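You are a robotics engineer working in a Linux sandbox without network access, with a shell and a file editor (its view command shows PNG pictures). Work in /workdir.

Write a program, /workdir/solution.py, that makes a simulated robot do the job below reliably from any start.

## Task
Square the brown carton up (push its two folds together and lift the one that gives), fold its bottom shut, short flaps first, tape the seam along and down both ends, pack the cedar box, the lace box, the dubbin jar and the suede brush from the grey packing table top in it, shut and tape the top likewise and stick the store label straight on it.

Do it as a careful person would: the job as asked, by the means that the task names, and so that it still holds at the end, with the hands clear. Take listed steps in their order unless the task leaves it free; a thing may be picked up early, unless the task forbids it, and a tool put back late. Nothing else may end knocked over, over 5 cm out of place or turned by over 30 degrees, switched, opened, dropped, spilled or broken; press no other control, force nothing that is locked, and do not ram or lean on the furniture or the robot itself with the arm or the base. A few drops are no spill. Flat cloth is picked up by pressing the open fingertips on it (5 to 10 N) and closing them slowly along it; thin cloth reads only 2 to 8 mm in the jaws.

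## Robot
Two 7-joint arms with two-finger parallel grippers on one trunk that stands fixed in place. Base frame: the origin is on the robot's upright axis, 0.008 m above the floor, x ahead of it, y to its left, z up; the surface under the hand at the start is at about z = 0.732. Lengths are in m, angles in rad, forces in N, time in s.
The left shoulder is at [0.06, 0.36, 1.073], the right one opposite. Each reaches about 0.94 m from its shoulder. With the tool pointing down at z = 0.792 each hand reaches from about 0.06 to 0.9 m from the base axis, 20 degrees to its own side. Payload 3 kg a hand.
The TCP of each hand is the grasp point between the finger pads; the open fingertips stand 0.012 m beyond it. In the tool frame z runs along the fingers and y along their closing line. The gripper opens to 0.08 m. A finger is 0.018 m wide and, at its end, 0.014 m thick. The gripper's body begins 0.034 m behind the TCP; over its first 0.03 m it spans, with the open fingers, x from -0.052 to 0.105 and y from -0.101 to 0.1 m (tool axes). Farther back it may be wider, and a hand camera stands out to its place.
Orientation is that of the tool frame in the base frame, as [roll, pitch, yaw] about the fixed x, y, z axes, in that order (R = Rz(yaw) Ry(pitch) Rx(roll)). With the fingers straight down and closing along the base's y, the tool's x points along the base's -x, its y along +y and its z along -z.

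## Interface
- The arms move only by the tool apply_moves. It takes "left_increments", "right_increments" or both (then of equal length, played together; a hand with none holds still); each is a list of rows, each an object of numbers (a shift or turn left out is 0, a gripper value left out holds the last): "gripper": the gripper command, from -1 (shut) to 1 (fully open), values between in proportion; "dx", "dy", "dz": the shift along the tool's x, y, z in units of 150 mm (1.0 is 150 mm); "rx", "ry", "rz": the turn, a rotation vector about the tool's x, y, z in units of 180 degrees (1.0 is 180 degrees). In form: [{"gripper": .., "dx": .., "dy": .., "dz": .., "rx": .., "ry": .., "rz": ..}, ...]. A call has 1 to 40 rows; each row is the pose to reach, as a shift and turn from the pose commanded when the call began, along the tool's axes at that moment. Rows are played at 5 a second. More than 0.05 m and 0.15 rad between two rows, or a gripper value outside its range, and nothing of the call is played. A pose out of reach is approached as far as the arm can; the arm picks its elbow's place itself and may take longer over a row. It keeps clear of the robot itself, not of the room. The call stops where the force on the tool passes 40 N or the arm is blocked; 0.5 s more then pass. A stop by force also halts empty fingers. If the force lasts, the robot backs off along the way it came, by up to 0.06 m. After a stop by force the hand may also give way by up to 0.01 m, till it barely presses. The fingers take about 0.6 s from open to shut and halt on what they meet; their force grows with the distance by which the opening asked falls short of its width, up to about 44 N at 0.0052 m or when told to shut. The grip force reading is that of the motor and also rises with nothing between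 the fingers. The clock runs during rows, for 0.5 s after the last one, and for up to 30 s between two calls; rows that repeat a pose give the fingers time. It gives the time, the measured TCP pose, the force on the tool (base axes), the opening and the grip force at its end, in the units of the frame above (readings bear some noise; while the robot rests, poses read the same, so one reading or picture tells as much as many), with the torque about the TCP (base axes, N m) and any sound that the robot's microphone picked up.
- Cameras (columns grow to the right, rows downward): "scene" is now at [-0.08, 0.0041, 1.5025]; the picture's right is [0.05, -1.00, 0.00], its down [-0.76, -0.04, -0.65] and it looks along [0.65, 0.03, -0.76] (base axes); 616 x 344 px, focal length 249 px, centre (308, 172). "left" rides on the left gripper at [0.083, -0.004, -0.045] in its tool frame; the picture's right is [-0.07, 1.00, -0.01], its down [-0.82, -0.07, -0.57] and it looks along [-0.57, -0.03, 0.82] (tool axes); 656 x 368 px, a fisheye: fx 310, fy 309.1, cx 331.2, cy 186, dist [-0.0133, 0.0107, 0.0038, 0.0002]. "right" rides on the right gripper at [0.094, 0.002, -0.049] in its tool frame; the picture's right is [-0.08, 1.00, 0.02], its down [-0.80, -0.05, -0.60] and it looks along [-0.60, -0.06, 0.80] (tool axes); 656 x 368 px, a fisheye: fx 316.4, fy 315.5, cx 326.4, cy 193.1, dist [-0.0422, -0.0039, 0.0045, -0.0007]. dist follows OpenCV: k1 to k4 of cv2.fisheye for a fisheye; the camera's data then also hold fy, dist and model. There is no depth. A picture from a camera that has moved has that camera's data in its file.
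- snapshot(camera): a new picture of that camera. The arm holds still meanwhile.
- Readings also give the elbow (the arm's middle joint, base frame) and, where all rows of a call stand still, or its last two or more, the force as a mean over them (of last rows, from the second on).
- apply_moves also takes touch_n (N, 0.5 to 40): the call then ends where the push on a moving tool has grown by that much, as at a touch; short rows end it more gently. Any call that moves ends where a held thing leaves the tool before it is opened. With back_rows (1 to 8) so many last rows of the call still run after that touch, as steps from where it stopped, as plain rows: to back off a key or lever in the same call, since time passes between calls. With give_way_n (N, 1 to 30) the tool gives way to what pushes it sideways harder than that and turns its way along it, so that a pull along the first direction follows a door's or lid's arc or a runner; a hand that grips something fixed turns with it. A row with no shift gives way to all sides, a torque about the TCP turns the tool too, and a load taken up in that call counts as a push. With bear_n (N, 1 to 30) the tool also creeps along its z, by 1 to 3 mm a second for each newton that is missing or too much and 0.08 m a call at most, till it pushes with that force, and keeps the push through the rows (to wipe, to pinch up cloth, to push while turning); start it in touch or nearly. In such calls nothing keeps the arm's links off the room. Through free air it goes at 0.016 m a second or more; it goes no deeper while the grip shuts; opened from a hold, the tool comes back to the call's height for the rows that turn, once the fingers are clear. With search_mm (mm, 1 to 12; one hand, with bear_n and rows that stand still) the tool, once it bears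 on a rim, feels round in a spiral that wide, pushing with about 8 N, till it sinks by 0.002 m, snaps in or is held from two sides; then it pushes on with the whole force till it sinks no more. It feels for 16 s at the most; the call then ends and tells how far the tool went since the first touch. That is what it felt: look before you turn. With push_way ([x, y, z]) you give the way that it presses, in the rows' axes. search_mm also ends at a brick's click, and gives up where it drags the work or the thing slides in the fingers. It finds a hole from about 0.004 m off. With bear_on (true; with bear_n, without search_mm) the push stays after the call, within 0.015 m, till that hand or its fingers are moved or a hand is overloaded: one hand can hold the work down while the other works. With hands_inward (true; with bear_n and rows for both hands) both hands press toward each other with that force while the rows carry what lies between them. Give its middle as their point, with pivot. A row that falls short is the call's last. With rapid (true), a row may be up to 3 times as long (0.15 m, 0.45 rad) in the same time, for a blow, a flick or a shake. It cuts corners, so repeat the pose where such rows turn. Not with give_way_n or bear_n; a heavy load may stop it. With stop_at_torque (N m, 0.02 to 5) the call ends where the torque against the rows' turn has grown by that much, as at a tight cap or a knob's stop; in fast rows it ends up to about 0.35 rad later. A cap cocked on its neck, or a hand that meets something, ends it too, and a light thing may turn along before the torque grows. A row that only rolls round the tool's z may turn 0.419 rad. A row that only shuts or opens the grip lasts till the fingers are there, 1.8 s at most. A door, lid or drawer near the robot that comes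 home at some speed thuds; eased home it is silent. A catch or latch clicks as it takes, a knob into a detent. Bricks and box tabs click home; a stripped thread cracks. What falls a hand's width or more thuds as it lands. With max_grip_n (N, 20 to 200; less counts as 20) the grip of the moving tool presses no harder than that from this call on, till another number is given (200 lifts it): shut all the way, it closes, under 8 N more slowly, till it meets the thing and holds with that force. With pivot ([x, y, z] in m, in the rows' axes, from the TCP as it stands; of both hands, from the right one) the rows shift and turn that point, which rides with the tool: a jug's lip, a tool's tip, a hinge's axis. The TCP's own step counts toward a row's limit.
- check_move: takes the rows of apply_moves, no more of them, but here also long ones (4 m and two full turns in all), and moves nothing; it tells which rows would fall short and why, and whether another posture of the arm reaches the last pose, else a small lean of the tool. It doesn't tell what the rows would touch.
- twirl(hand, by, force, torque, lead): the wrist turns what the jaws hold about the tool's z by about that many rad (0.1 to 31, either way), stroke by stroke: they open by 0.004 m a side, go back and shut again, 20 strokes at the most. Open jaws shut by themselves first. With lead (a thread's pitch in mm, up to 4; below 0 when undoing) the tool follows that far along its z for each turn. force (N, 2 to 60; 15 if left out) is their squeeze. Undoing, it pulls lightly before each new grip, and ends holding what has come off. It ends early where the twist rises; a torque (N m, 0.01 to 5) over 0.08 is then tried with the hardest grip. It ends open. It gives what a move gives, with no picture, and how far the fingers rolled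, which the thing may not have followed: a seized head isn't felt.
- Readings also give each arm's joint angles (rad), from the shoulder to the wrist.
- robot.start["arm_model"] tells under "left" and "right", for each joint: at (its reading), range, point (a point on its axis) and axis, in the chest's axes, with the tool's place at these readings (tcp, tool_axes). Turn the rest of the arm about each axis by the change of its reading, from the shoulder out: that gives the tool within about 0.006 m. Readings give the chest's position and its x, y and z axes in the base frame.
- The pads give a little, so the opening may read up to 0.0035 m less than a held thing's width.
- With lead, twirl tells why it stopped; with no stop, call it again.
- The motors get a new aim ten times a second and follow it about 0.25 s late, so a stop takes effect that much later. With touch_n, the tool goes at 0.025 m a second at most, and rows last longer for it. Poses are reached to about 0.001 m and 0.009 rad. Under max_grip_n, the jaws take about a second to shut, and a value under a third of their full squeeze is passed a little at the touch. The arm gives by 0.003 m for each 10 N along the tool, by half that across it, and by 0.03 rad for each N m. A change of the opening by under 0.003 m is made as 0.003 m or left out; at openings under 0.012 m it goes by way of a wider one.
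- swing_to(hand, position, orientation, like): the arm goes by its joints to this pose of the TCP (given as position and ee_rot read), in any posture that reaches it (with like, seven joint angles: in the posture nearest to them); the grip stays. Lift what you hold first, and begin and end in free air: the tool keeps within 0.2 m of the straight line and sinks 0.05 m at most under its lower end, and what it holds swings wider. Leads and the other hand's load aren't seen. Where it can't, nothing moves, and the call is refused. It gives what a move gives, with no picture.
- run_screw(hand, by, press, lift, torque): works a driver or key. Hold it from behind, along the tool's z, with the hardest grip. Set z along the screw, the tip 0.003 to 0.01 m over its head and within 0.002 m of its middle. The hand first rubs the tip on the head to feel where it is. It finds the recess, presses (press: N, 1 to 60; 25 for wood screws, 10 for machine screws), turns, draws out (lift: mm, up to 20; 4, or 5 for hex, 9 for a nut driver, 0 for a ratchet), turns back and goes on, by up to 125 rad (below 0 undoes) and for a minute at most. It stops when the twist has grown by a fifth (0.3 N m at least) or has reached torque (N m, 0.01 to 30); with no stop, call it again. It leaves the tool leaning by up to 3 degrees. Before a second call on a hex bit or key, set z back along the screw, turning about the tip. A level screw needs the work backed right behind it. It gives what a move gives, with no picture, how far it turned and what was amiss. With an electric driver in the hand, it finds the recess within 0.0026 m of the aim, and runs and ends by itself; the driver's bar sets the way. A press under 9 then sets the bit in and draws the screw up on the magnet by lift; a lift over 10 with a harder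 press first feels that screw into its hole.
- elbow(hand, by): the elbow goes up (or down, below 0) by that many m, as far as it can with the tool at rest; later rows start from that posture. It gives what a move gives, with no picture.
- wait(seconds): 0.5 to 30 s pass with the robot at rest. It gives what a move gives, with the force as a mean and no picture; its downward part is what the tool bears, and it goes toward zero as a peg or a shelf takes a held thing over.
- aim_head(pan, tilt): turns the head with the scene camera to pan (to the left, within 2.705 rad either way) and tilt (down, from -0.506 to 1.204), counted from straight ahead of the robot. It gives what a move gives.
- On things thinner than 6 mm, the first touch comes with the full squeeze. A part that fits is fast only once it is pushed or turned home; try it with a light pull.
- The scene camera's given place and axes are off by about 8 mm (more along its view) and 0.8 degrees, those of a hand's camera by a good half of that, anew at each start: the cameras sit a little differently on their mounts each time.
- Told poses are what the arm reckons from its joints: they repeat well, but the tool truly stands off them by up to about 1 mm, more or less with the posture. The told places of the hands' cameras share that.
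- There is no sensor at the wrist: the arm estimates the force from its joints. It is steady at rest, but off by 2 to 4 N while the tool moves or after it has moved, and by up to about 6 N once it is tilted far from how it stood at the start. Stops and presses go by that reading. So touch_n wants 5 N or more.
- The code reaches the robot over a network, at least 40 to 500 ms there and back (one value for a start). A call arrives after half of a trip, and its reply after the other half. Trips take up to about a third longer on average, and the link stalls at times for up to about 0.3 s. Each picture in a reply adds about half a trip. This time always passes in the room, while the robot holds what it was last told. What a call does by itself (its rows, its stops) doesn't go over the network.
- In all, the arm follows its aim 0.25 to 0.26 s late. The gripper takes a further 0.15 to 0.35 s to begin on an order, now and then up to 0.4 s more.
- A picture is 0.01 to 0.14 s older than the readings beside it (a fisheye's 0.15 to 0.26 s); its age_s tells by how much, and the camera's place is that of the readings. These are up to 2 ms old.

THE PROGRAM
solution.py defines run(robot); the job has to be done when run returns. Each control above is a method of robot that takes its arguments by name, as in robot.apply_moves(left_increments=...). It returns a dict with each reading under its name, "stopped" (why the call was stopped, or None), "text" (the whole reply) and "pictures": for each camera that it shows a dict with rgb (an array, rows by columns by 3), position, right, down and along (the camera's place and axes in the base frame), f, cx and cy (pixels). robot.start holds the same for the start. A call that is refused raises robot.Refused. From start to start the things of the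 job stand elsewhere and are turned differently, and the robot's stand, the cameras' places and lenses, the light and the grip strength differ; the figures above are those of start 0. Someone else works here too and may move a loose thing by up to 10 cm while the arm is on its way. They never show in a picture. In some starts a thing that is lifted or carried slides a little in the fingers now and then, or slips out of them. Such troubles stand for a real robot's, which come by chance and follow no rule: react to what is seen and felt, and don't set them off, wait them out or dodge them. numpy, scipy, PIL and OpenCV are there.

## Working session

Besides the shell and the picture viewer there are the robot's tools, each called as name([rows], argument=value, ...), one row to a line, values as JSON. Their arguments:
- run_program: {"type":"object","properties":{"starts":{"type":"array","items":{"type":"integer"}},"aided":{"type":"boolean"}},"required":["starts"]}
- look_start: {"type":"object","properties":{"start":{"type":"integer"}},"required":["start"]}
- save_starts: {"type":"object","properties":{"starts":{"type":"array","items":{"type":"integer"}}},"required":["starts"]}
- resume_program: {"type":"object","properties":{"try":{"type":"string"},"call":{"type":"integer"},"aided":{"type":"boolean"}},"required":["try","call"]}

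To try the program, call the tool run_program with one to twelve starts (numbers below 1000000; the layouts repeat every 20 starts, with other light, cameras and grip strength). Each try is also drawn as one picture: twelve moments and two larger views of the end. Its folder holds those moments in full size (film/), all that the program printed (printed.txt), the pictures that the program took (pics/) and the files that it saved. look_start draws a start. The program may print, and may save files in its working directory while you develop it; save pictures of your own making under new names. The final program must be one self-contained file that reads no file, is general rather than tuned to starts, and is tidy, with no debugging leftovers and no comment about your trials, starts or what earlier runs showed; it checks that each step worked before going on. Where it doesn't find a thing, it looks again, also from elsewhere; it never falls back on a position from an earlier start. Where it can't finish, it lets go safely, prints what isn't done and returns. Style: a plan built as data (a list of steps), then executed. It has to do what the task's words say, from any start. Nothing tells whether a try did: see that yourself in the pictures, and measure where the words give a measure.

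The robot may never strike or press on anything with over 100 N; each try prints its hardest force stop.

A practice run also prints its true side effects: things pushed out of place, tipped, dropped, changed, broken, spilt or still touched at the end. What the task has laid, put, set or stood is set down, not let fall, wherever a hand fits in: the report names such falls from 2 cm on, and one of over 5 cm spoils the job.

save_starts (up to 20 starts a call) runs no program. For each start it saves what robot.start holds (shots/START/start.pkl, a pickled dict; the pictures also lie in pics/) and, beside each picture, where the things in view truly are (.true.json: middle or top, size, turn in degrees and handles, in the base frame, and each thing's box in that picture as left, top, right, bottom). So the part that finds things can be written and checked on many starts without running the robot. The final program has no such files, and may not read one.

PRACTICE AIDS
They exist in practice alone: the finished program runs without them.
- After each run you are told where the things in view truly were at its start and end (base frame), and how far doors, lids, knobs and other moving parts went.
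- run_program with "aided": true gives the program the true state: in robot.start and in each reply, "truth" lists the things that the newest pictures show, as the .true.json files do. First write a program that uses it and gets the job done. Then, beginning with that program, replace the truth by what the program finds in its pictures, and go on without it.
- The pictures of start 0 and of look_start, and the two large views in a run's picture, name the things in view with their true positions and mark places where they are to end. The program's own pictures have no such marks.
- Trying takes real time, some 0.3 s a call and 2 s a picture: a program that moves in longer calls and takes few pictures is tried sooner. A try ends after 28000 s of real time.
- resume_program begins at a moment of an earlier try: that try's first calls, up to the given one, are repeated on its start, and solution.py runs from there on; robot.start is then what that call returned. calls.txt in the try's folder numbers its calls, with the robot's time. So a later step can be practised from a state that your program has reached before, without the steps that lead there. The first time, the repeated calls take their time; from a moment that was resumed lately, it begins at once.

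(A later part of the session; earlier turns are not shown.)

```bash
cd /workdir && ls && wc -l src/* && ls runs | tail -20
```

```text
build.py
data
dev
pics
runs
shots
solution.py
src
src_075
start0
   67 src/00_head.py
  177 src/10_geom.py
  141 src/20_arms.py
  190 src/30_poses.py
  196 src/40_camera.py
  164 src/45_shapes.py
  200 src/50_layout.py
  104 src/55_bench.py
  433 src/60_steps.py
   59 src/70_plan.py
 1731 total
068_start109
069_start104
070_start104
071_start104
072_start104
073_start104
074_start104
075_start110
075_start111
075_start112
075_start113
075_start114
075_start115
075_start116
075_start117
075_start118
075_start119
076_start113
077_start113
078_start113
```

```bash
cd /workdir && cat src/00_head.py src/10_geom.py src/20_arms.py src/30_poses.py
```

```text
"""Make up the brown carton, pack it, tape it and label it.

The job is the list PLAN at the end of this file; run() carries it out step by step.
Lengths are in metres and angles in degrees, unless a name says otherwise.
"""
import functools
import itertools
import re
from collections import namedtuple

import cv2
import numpy as np
from scipy import ndimage
from scipy.spatial import ConvexHull, cKDTree
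from scipy.spatial.transform import Rotation

X, Y, Z = np.eye(3)
HANDS = ('left', 'right')
SIDE = {'left': 1, 'right': -1}

# The carton: its creases, its flaps and its board.
LONG, SHORT, WALL, FLAP, BOARD = 0.22, 0.15, 0.101, 0.076, 0.0035
FLAT_LENGTH, TUBE_LENGTH, FLAT_THICKNESS, FLAT_ANGLE = LONG + SHORT, WALL + 2 * FLAP, 0.012, 2
RIM_ON_FLAPS, RIM_UPRIGHT = 0.176, 0.1025      # height of the upper long flaps' creases

# About how far the upper flaps (right long, far short, left long, near short) are folded in at each stage.
OPEN, SHORTS_IN, HALF_SHUT, SHUT = (0, 0, 0, 0), (0, 58, 0, 58), (48, 90, 44, 90), (90, 90, 90, 90)
SPREAD, SPREAD_SHORTS_IN = (-50, 0, -50, 0), (-50, 58, -50, 58)

# The goods: their size; how far from the middle, how deep and at what lean they are gripped;
# and the roll, tilt and place (e, s, up) of the hand that sets them down in the carton.
Good = namedtuple('Good', 'size grip stow')
GOODS = {'suede brush': Good((0.11, 0.036, 0.032), (0.02, 0.004, 17), (-33, 25, 0.0, 0.017, 0.053)),
         'cedar box': Good((0.1, 0.05, 0.036), (0.015, 0.004, 12), (0, 20, 0.004, 0.013, 0.05)),
         'lace box': Good((0.095, 0.04, 0.026), (0.008, 0.004, 15), (-33, 15, 0.0, 0.008, 0.072)),
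         'dubbin jar': Good((0.052, 0.052, 0.044), (0.0, 0.008, 8), (0, 8, 0.003, 0.002, 0.083))}

# The tape gun, in its own frame: x toward the nose, z along the roll's axle.
GUN_WIDTH, ROLLER_RADIUS = 0.058, 0.0125
GUN_HANDLE_Y, GUN_ROLLER = -0.017, np.array([0.141, -0.05, GUN_WIDTH / 2])
GUN_SEAT = (-0.046, 0.033, 0)      # x and z of the grip on the handle, and the fingers' lean toward the nose
HIGH_GUN_SEAT = (-0.046, 0.042, 0)      # keeps the palm above the label feeder
FIRM_GIVE = 0.0065      # the roller lags the arm's aim by this when it presses hard enough to lay tape

LABEL_LENGTH, LABEL_WIDTH, FEEDER_HEIGHT = 0.09, 0.06, 0.075
LABEL_OFF_SEAM = -0.036      # the label goes on the right long flap
FIXTURES = ('blue store box', 'green store box', 'leaflet', 'tape gun', 'label')
TABLE_WIDTH, TABLE_HEIGHT = 1.2, 0.74      # the height is a first guess, till it is measured


class Trouble(Exception):
    """A step did not go as it should."""


class Blocked(Trouble):
    """A move was stopped or fell short."""


class Slipped(Trouble):
    """What the hand held is no longer in it."""


def expect(condition, complaint):
    if not condition:
        raise Trouble(complaint)


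# ---------------------------------------------------------------- geometry

def sin(degrees):
    return np.sin(np.radians(degrees))


def cos(degrees):
    return np.cos(np.radians(degrees))


def ramp(x, low, high):
    return np.clip((x - low) / (high - low), 0, 1)


def unit(v):
    v = np.asarray(v, float)
    return v / np.maximum(np.linalg.norm(v, axis=-1, keepdims=True), 1e-12)


def heading(v):
    return float(np.degrees(np.arctan2(v[1], v[0])))


def wrap(angle, period=360):
    return (angle + period / 2) % period - period / 2


def rot(axis, degrees):
    return Rotation.from_rotvec(unit(axis) * np.radians(degrees)).as_matrix()


def pointing(fingers, camera):
    """Tool orientation with the fingers along one direction and the camera toward another."""
    z = unit(fingers)
    x = unit(camera - np.dot(camera, z) * z)
    return np.column_stack([x, np.cross(z, x), z])


def leaning(toward, degrees, camera):
    """Tool orientation with the fingers down and tipped toward a level direction."""
    return pointing(toward * sin(degrees) - Z * cos(degrees), camera)


def upright(camera_heading):
    return pointing(-Z, rot(Z, camera_heading) @ X)


class Pose(namedtuple('Pose', 'p R width', defaults=[None])):
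    """Place and orientation of a tool, and the opening of its jaws (None leaves them be)."""

    def moved(self, shift):
        return self._replace(p=self.p + shift)

    def world(self, points):
        return self.p + np.asarray(points) @ self.R.T

    def jaws(self, width):
        return self._replace(width=width)


class Place:
    """A level frame on the table: e runs along a thing, s to the left of that."""

    def __init__(self, origin, yaw):
        self.origin, self.yaw = np.array(origin, float), float(yaw)
        self.e = np.array([cos(yaw), sin(yaw), 0.0])
        self.s = np.array([-sin(yaw), cos(yaw), 0.0])
        self.axes = np.array([self.e, self.s, Z])
        self.values = np.array([*self.origin, self.yaw])

    def __call__(self, e=0.0, s=0.0, z=0.0):
        return self.origin + e * self.e + s * self.s + z * Z

    def world(self, points):
        return self.origin + np.asarray(points) @ self.axes

    def put(self, solids):
        return [self.world(solid) for solid in solids]

    def local(self, points):
        return (np.asarray(points) - self.origin) @ self.axes.T

    def shifted(self, e=0.0, s=0.0, z=0.0, turn=0.0):
        return Place(self(e, s, z), self.yaw + turn)

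    def toward(self, other, share, turn_share=None):
        turn = wrap(other.yaw - self.yaw) * (share if turn_share is None else turn_share)
        return Place(self.origin + share * (other.origin - self.origin), self.yaw + turn)

    def distance(self, other):
        return float(np.linalg.norm((self.origin - other.origin)[:2]))


ORIGIN = Place((0, 0, 0), 0)


def lattice(e, s, z=0.0):
    return np.stack(np.broadcast_arrays(np.reshape(e, (-1, 1)), np.reshape(s, (1, -1)), z), -1).astype(float)


def patch(length, width, z, e=0.0, s=0.0, count=(5, 3)):
    return lattice(e + length * np.linspace(-0.5, 0.5, count[0]), s + width * np.linspace(-0.5, 0.5, count[1]), z).reshape(-1, 3)


def border(length, width, z, count=(8, 5)):
    return np.vstack([patch(length, width, z, count=(count[0], 2)), patch(length, 0.6 * width, z, count=(2, count[1] - 2))])


def ring(radius, z, e=0.0, s=0.0, count=16):
    angles = np.arange(count) * 360 / count
    return np.column_stack([e + radius * cos(angles), s + radius * sin(angles), np.full(count, z)])


def prism(base, rise):
    """A convex solid, as its two end faces."""
    return np.array([base, np.add(base, rise)], float)


def block(length, width, top, e=0.0, s=0.0, foot=0.0):
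    return prism(patch(length, width, foot, e, s, (2, 2))[[0, 1, 3, 2]], (top - foot) * Z)


def drum(radius, top, e=0.0, s=0.0, foot=0.0):
    return prism(ring(radius, foot, e, s), (top - foot) * Z)


def corners_of(solids):
    return np.vstack([solid.reshape(-1, 3) for solid in solids])


@functools.lru_cache(1000)
def hull(coordinates):
    planes = np.unique(ConvexHull(np.reshape(coordinates, (-1, 3))).equations.round(7), axis=0)
    return planes[:, :3], planes[:, 3]


def planes_of(solid):
    return hull(tuple(solid.flat))


def edge_samples(solids, spacing):
    """Points along the solids' edges, each as two corner numbers and the share of the way between them."""
    pairs, first = [], 0
    for solid in solids:
        n = solid.shape[1]
        for k in range(n):
            pairs += [(first + a, first + b) for a, b in ((k, (k + 1) % n), (n + k, n + (k + 1) % n), (k, n + k))]
        first += 2 * n
    corners = corners_of(solids)
    counts = [int(round(np.linalg.norm(corners[a] - corners[b]) / spacing)) for a, b in pairs]
    ends = np.repeat(pairs, counts, axis=0)
    return ends[:, 0], ends[:, 1], np.concatenate([(np.arange(n) + 0.5) / max(n, 1) for n in counts])[:, None]


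def wireframe(solids):
    corners, (a, b, share) = corners_of(solids), edge_samples(solids, 0.025)
    return np.vstack([corners, corners[a] + share * (corners[b] - corners[a])])


def first_hit(solids, eye, points):
    """How far along the way from the eye to each point the solids are met (1: at the point, inf: never)."""
    first = np.full(points.shape[:-1], np.inf)
    for normals, offsets in map(planes_of, solids):
        along = (points - eye) @ normals.T + 1e-12
        cut = -(normals @ eye + offsets) / along
        enters, leaves = np.where(along < 0, cut, 0).max(-1), np.where(along > 0, cut, np.inf).min(-1)
        first = np.where(enters < leaves, np.minimum(first, enters), first)
    return first


def clearance(points, solids):
    """The least gap between each set of points and the solids. Heights are better known, so they count threefold."""
    scale = np.array([1, 1, 3])
    return np.min([(points @ (normals * scale).T + offsets).max(-1).min(-1)
                   for normals, offsets in (planes_of(solid * scale) for solid in solids)], axis=0)


# ---------------------------------------------------------------- the arms

ROW_LIMIT, JAW_LIMIT = 40, 0.08
Hold = namedtuple('Hold', 'least_width put_back')
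WRIST_STOP = {'left': -40, 'right': 55}     # camera heading that a wrist cannot turn through


def tip_and_twist(hand, R):
    """An orientation as the tipping of the fingers and the twist about them (rad)."""
    z = R[:, 2]
    tipping = unit(np.cross(-Z, z)) * np.arccos(np.clip(-z[2], -1, 1))
    twist = heading(Rotation.from_rotvec(-tipping).apply(R[:, 0]))
    twist = (twist - WRIST_STOP[hand]) % 360 + WRIST_STOP[hand]
    return np.array([tipping[0], tipping[1], np.radians(twist)])


def orientation(angles):
    return Rotation.from_rotvec([angles[0], angles[1], 0]).as_matrix() @ upright(np.degrees(angles[2]))


def angle_between(A, B):
    return Rotation.from_matrix(A.T @ B).magnitude()


class Arms:
    """Moves the hands along poses given in the base frame."""

    def __init__(self, robot):
        self.robot = robot
        self.readings = dict(robot.start)
        self.aim = {hand: self.pose(hand) for hand in HANDS}      # what each hand was last told
        self.holds = dict.fromkeys(HANDS)                         # what each hand holds

    def pose(self, hand):
        R = Rotation.from_euler('xyz', self.readings[hand + '_ee_rot']).as_matrix()
        return Pose(np.array(self.readings[hand + '_position'], float), R)

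    def width(self, hand):
        return float(self.readings[hand + '_gripper_width'])

    def force(self, hand):
        return np.array(self.readings[hand + '_ft_force'], float)

    def call(self, control, **arguments):
        reply = getattr(self.robot, control)(**arguments)
        self.readings.update(reply)
        return reply

    def rows(self, paths, step, turn):
        """Paths cut into rows of at most that step (m) and turn (rad), in time with each other."""
        rows = {hand: [] for hand in paths}
        last = {hand: np.r_[self.aim[hand].p, tip_and_twist(hand, self.aim[hand].R)] for hand in paths}
        for poses in zip(*paths.values()):
            goal = {hand: np.r_[pose.p, tip_and_twist(hand, pose.R)] for hand, pose in zip(paths, poses)}
            gaps = [goal[hand] - last[hand] for hand in paths]
            count = max(max(np.linalg.norm(d[:3]) / step, (np.hypot(*d[3:5]) + abs(d[5])) / turn) for d in gaps)
            count = max(1, int(np.ceil(count - 1e-6)))
            for hand, pose in zip(paths, poses):
                for v in np.linspace(last[hand], goal[hand], count + 1)[1:]:
                    rows[hand].append(Pose(v[:3], orientation(v[3:]), pose.width))
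            last = goal
        return rows

    def increments(self, rows):
        arguments = {}
        for hand, poses in rows.items():
            start, coded = self.aim[hand], []
            for pose in poses:
                shift = start.R.T @ (pose.p - start.p) / 0.15
                turn = Rotation.from_matrix(start.R.T @ pose.R).as_rotvec() / np.pi
                row = dict(zip(('dx', 'dy', 'dz', 'rx', 'ry', 'rz'), map(float, [*shift, *turn])))
                if pose.width is not None:
                    row['gripper'] = float(np.clip(2 * pose.width / JAW_LIMIT - 1, -1, 1))
                coded.append(row)
            arguments[hand + '_increments'] = coded
        return arguments

    def go(self, paths, step=0.04, turn=0.14, hold=0, **options):
        """Play {hand: poses}. Returns whether a touch that was asked for ended the move."""
        rows = {hand: poses + poses[-1:] * hold for hand, poses in self.rows(paths, step, turn).items()}
        alarms = 0
        while any(rows.values()):
            count = min(len(list(itertools.takewhile(lambda pose: angle_between(self.aim[hand].R, pose.R) < 2.9,
                                                     poses[:ROW_LIMIT]))) for hand, poses in rows.items())
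            reply = self.call('apply_moves', **self.increments({h: r[:count] for h, r in rows.items()}), **options)
            reason = reply['stopped'] or ('out of reach' if 'out of reach' in reply['text'] else None)
            for hand, poses in rows.items():
                self.aim[hand] = self.pose(hand) if reason else poses[count - 1].jaws(None)
            for hand in rows:
                self.check_hold(hand)
            if reason and 'left the tool' in reason and alarms < 3:
                alarms += 1
                row = re.search(r'row (\d+)', reason)
                count = int(row.group(1)) - 1 if row else count
            elif reason and 'touch_n' in options and 'out of reach' not in reason:
                return True
            elif reason:
                raise Blocked(reason)
            rows = {hand: poses[count:] for hand, poses in rows.items()}
        return False

    def move(self, hand, *poses, **options):
        return self.go({hand: poses}, **options)

    def both(self, *pairs, **options):
        """Play (left pose, right pose) pairs."""
        return self.go(dict(zip(HANDS, zip(*pairs))), **options)

    def shift(self, hand, by, width=None, **options):
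        return self.move(hand, self.aim[hand].moved(by).jaws(width), **options)

    def settle(self, *hands):
        """In free air a hand is where it was told to be."""
        for hand in hands:
            self.aim[hand] = self.pose(hand)

    def shut(self, hand, force=200):
        """Shut the jaws, and tell how wide they stay."""
        self.shift(hand, 0, width=0, hold=4, max_grip_n=force)
        return self.width(hand)

    def pinch_flap(self, hand):
        expect(self.shut(hand) > 0.001, 'the flap is not between the fingers')
        self.holds[hand] = Hold(0.001, lambda: self.release(hand, 0.04))

    def check_hold(self, hand):
        if self.holds[hand] and self.width(hand) < self.holds[hand].least_width:
            self.holds[hand] = None
            raise Slipped(f'the {hand} hand is empty')

    def release(self, hand, *widths):
        self.holds[hand] = None
        self.move(hand, *[self.aim[hand].jaws(width) for width in widths], hold=2, max_grip_n=200)

    def bear(self, hand, newtons):
        """Press down with that force, and go on pressing while the other hand works."""
        aim = self.aim[hand]
        self.move(hand, aim, hold=5, bear_n=newtons, bear_on=True, push_way=[float(v) for v in aim.R.T @ -Z])
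        self.aim[hand] = Pose(self.pose(hand).p - 0.0003 * newtons * Z, aim.R)


# ---------------------------------------------------------------- where the hands go

TIP = 0.011      # from the TCP to the fingertips


def fingertip(point, R, width, edge=0, side=0.0):
    """The pose that puts the fingertips on a point: edge 1 is their camera side, -1 the other."""
    return Pose(point - R @ [0.009 * edge, side, TIP], R, width)


def sliding(flat, hold, up):
    """Both hands side by side on the flat carton."""
    line = flat.shifted(*hold[:2], turn=hold[2])
    return tuple(fingertip(line(0, 0.1 * side, FLAT_THICKNESS + up), pointing(-Z, side * line.s), 0) for side in (1, -1))


def at_folds(flat, a, b, tilt_a, tilt_b):
    """Both hands against the folds of the lying carton, which are at a and b (along, up)."""
    return tuple(fingertip(flat(along - FLAT_LENGTH / 2, 0, up), leaning(inward, tilt, -inward), 0, edge=-1)
                 for (along, up), tilt, inward in ((a, tilt_a, flat.e), (b, tilt_b, -flat.e)))


def prising(flat, angle, squeeze, up=0.0, bite=0.0):
    """The folds pushed together and the right one lifted, till the walls stand at that angle.

    The fingertips' edges have to meet the folds level with the creases, or the carton locks; bite raises the right one.
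    """
    return at_folds(flat, (squeeze / 2, up + BOARD + 0.001),
                    (LONG + SHORT * cos(angle) - squeeze / 2, up + BOARD + 0.0013 + SHORT * sin(angle) + bite), 7, 12)


def overbending(flat, angle, slope, tilt_a, tilt_b, squeeze, lift):
    """The open carton between the hands, with the line between its folds rising at that slope."""
    diagonal = np.array([LONG + SHORT * cos(angle), SHORT * sin(angle)])
    rocked = max(heading(diagonal) - slope, 0)
    a = np.array([LONG - LONG * cos(rocked), LONG * sin(rocked) + lift + BOARD])
    b = a + (np.linalg.norm(diagonal) - squeeze) * np.array([cos(slope), sin(slope)])
    return at_folds(flat, a, b, tilt_a, tilt_b)


# Angle between the walls, slope between the folds, lean of each hand, squeeze and lift.
OVERBENDING = ((55, 12, 12, 12, 0.003, 0.004), (70, 5, 18, 14, 0.002, 0.006), (90, 0, 25, 16, 0.001, 0.008),
               (108, 0, 31, 16, 0, 0.008), (126, 0, 40, 16, 0, 0.008))
CARRYING = (115, 0, 33, 16, 0, 0.05)
EASING = ((115, 0, 33, 16, 0, 0.015), (115, 12, 38, 12, 0, 0.004), (105, 18, 36, 12, 0, 0.002), (95, 22, 32, 12, 0, 0.002),
          (85, 25, 27, 12, 0, 0.002), (75, 27, 21, 12, 0, 0.002))


def upending(tube, height, angle, lift, width=0):
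    """The right hand on the upper bottom flap of the lying tube, which is tipped up by that angle."""
    turn = rot(-tube.e, angle)
    middle = tube(0, 0, TUBE_LENGTH / 2 * sin(angle) + (height / 2 + 0.002) * cos(angle) + lift)
    return Pose(middle + turn @ (-(TUBE_LENGTH / 2 - 0.02) * tube.s + height / 2 * Z),
                turn @ pointing(tube.s, tube.e), width)


def on_flap(crease, inward, angle, radius, off):
    """A point off the outer face of a flap that is folded inward by that angle."""
    return crease + radius * (sin(angle) * inward + cos(angle) * Z) + off * (sin(angle) * Z - cos(angle) * inward)


def on_bottom_short_flaps(rim, angle, off=0.0, up=0.0):
    """Both hands on the short flaps of the carton that stands crosswise, leaning out past its upright long flaps."""
    return tuple(Pose(on_flap(rim(end * LONG / 2, -0.008, up - BOARD), -end * rim.e, angle, 0.042, 0.0175 + off),
                      leaning(-end * rim.e, 42, -rim.s), 0) for end in (-1, 1))


def on_top_short_flaps(rim, angle, off=0.0, up=0.0):
    """The left hand on the far short flap and the right on the near one, equally far from the creases."""
    poses = []
    for end, tilt in ((1, 10), (-1, 40)):
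        inward = -end * rim.e
        R = leaning(inward, tilt, end * rim.s)
        bulk = 0.014 * abs((cos(angle) * inward - sin(angle) * Z) @ R[:, 1])
        radius = np.interp(angle, [0, 30, 80], [0.068 - 0.014 * sin(tilt), 0.066 - 0.014 * sin(tilt + 30), 0.043])
        poses.append(fingertip(on_flap(rim(end * LONG / 2, 0, up - BOARD), inward, angle, radius, bulk + off), R, 0))
    return tuple(poses)


def holding_short_flaps(rim, up):
    return Pose(rim(0, 0.04, up + 0.002), pointing(-Z, rim.s), JAW_LIMIT)


def on_long_flap(rim, hand, angle, up=0.0, by_edge=False):
    """A hand on the long flap on its side. The right one ends nearly upright, to hold the carton.

    An empty carton would slide from a plain push, so there the sloping fingertips press on the flap's edge.
    """
    inward = -SIDE[hand] * rim.s
    e, last_tilt = {'left': (0.0, 33), 'right': (0.03, 13)}[hand]
    tilt = np.interp(angle, [-25, 0, 57, 90] if by_edge else [-20, 20, 57, 90], [33 * by_edge, 33, 33, last_tilt])
    R = leaning(inward, tilt, -inward)
    off = BOARD + 0.018 * sin(max(0, angle + tilt - 90))
    if by_edge:
        radius, off = np.interp(angle, [0, 12, 35, 55, 90], [0.083, 0.079, 0.077, 0.072, 0.06]), off * ramp(angle, 0, 40)
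    else:
        radius = np.interp(angle, [-25, -10, 50, 90], [FLAP, 0.066, 0.066, 0.055])
    point = on_flap(rim(e, SIDE[hand] * SHORT / 2, up), inward, angle, radius, off)
    return fingertip(point + R[:, 2] * TIP * ramp(angle, -10, -25), R, JAW_LIMIT, edge=-1)


def holding_long_flaps(face, up, width):
    return fingertip(face(-0.07, 0, up), leaning(face.e, 10, -face.e), width, edge=1)


def pressing(face, e, s, up, width=0, tilt=10):
    """The left fingertips on the carton's upper face."""
    return fingertip(face(e, s, up), leaning(-face.s, tilt, face.s), width, edge=1)


def spreading(rim, angle, radius=0.062):
    """Both hands inside the long flaps, which are bent outward by that angle."""
    return tuple(Pose(on_flap(rim(0, side * SHORT / 2), side * rim.s, angle, radius, 0.017),
                      leaning(-side * rim.s, 18 - 10 * ramp(angle, 0, 45), side * rim.s), 0) for side in (1, -1))


def holding_gun(origin, axes, seat=GUN_SEAT):
    x, z, lean = seat
    return Pose(origin + axes @ [x, GUN_HANDLE_Y, z], axes @ leaning(X, lean, -X))


def gun_in_hand(hand, seat, points):
    """Where points of the gun are, with the hand at that pose."""
    grip = holding_gun(0, np.eye(3), seat)
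    return hand.world((points - grip.p) @ grip.R)


def rearing_gun(place, share, seat=GUN_SEAT):
    """The gun part of the way from lying at a place to hanging nose down.

    Its nose stays just over the table meanwhile: held out level, its weight would twist it in the fingers.
    """
    axes = rot(Z, place.yaw * (1 - share)) @ rot(Y, 75 * share) @ rot(X, 90 * share ** 1.5)
    pose = holding_gun(0, axes, seat)
    lowest = (corners_of(KINDS['tape gun'].solids) @ axes[2]).min()
    into_reach = np.clip(0.55 - place.origin[0], -0.12, 0.06) * share
    return Pose(place(seat[0] + into_reach, GUN_HANDLE_Y, pose.p[2] - lowest + 0.003 * (share > 0)), pose.R)


def taping(face, e, up, pitch, seat=GUN_SEAT):
    """The gun over the seam, nose down by that pitch, with the roller's axle at (e, up)."""
    axes = rot(face.s, pitch) @ np.column_stack([face.e, Z, -face.s])
    return holding_gun(face(e, 0, up) - axes @ GUN_ROLLER, axes, seat)


def clamping(place, angle, below, squeeze, lift):
    """Both hands against the long walls, that far below the taped face, with the carton turned over by that angle."""
    half = (RIM_ON_FLAPS + BOARD) / 2
    turn, tilt = rot(place.s, angle), 13 * (1 - angle / 90)
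    middle = place(0, 0, (LONG / 2 + BOARD) * abs(sin(angle)) + half * abs(cos(angle)) + lift)
    edge = -1 if tilt > 0 else 1
    poses = []
    for inward in (-place.s, place.s):
        point = -0.05 * place.e + (half - below - 0.009 * edge) * Z - inward * (SHORT / 2 + BOARD + 0.001 - squeeze)
        poses.append(fingertip(middle + turn @ point, turn @ leaning(inward, 90 - tilt, -Z), JAW_LIMIT, edge))
    return tuple(poses)


def reaching_in(place, roll, tilt, e, s, up, width=None):
    """The left hand in the open carton, with its palm lengthwise between the short walls."""
    R = rot(place.s, -roll) @ rot(place.e, tilt) @ pointing(-Z, place.s)
    return Pose(place(e + 0.074 * (R[:, 2] @ place.e), s, up), R, width)


def gripping(name, place, turn, lean=None):
    """The left hand round one of the goods, with its camera turned by that angle from the thing's length."""
    (_, width, height), (off_middle, depth, packing_lean), _ = GOODS[name]
    along = place.shifted(turn=turn)
    return Pose(along(off_middle, 0, height - depth), leaning(along.e, packing_lean if lean is None else lean, along.e),
                width + 0.024)


def peeling(label, side, slant, out, up, width):
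    """The right hand at a front corner of the label, with its lower pad that far outside it and above the feeder.

    The fingers come from that side, or slant from there toward the front.
    """
    toward = -side * label.s * cos(slant) - label.e * sin(slant)
    R = leaning(toward, 57, side * np.cross(Z, toward))
    pad = label(0.0355 + 0.003 * sin(slant), side * 0.026, FEEDER_HEIGHT + up) - out * toward
    return Pose(pad + R[:, 1] * np.sign(R[2, 1]) * width / 2, R, width)


def laying_label(spot, side, slant, up, width, back=0.0, dip=3):
    """The right hand that holds the label by that corner, level over a spot."""
    toward = spot.s * cos(slant) + side * spot.e * sin(slant)
    return Pose(spot(-side * 0.0355, -LABEL_WIDTH / 2, up + width / 2) - back * toward,
                rot(spot.s, dip * side) @ pointing(toward, side * np.cross(Z, toward)), width)
```

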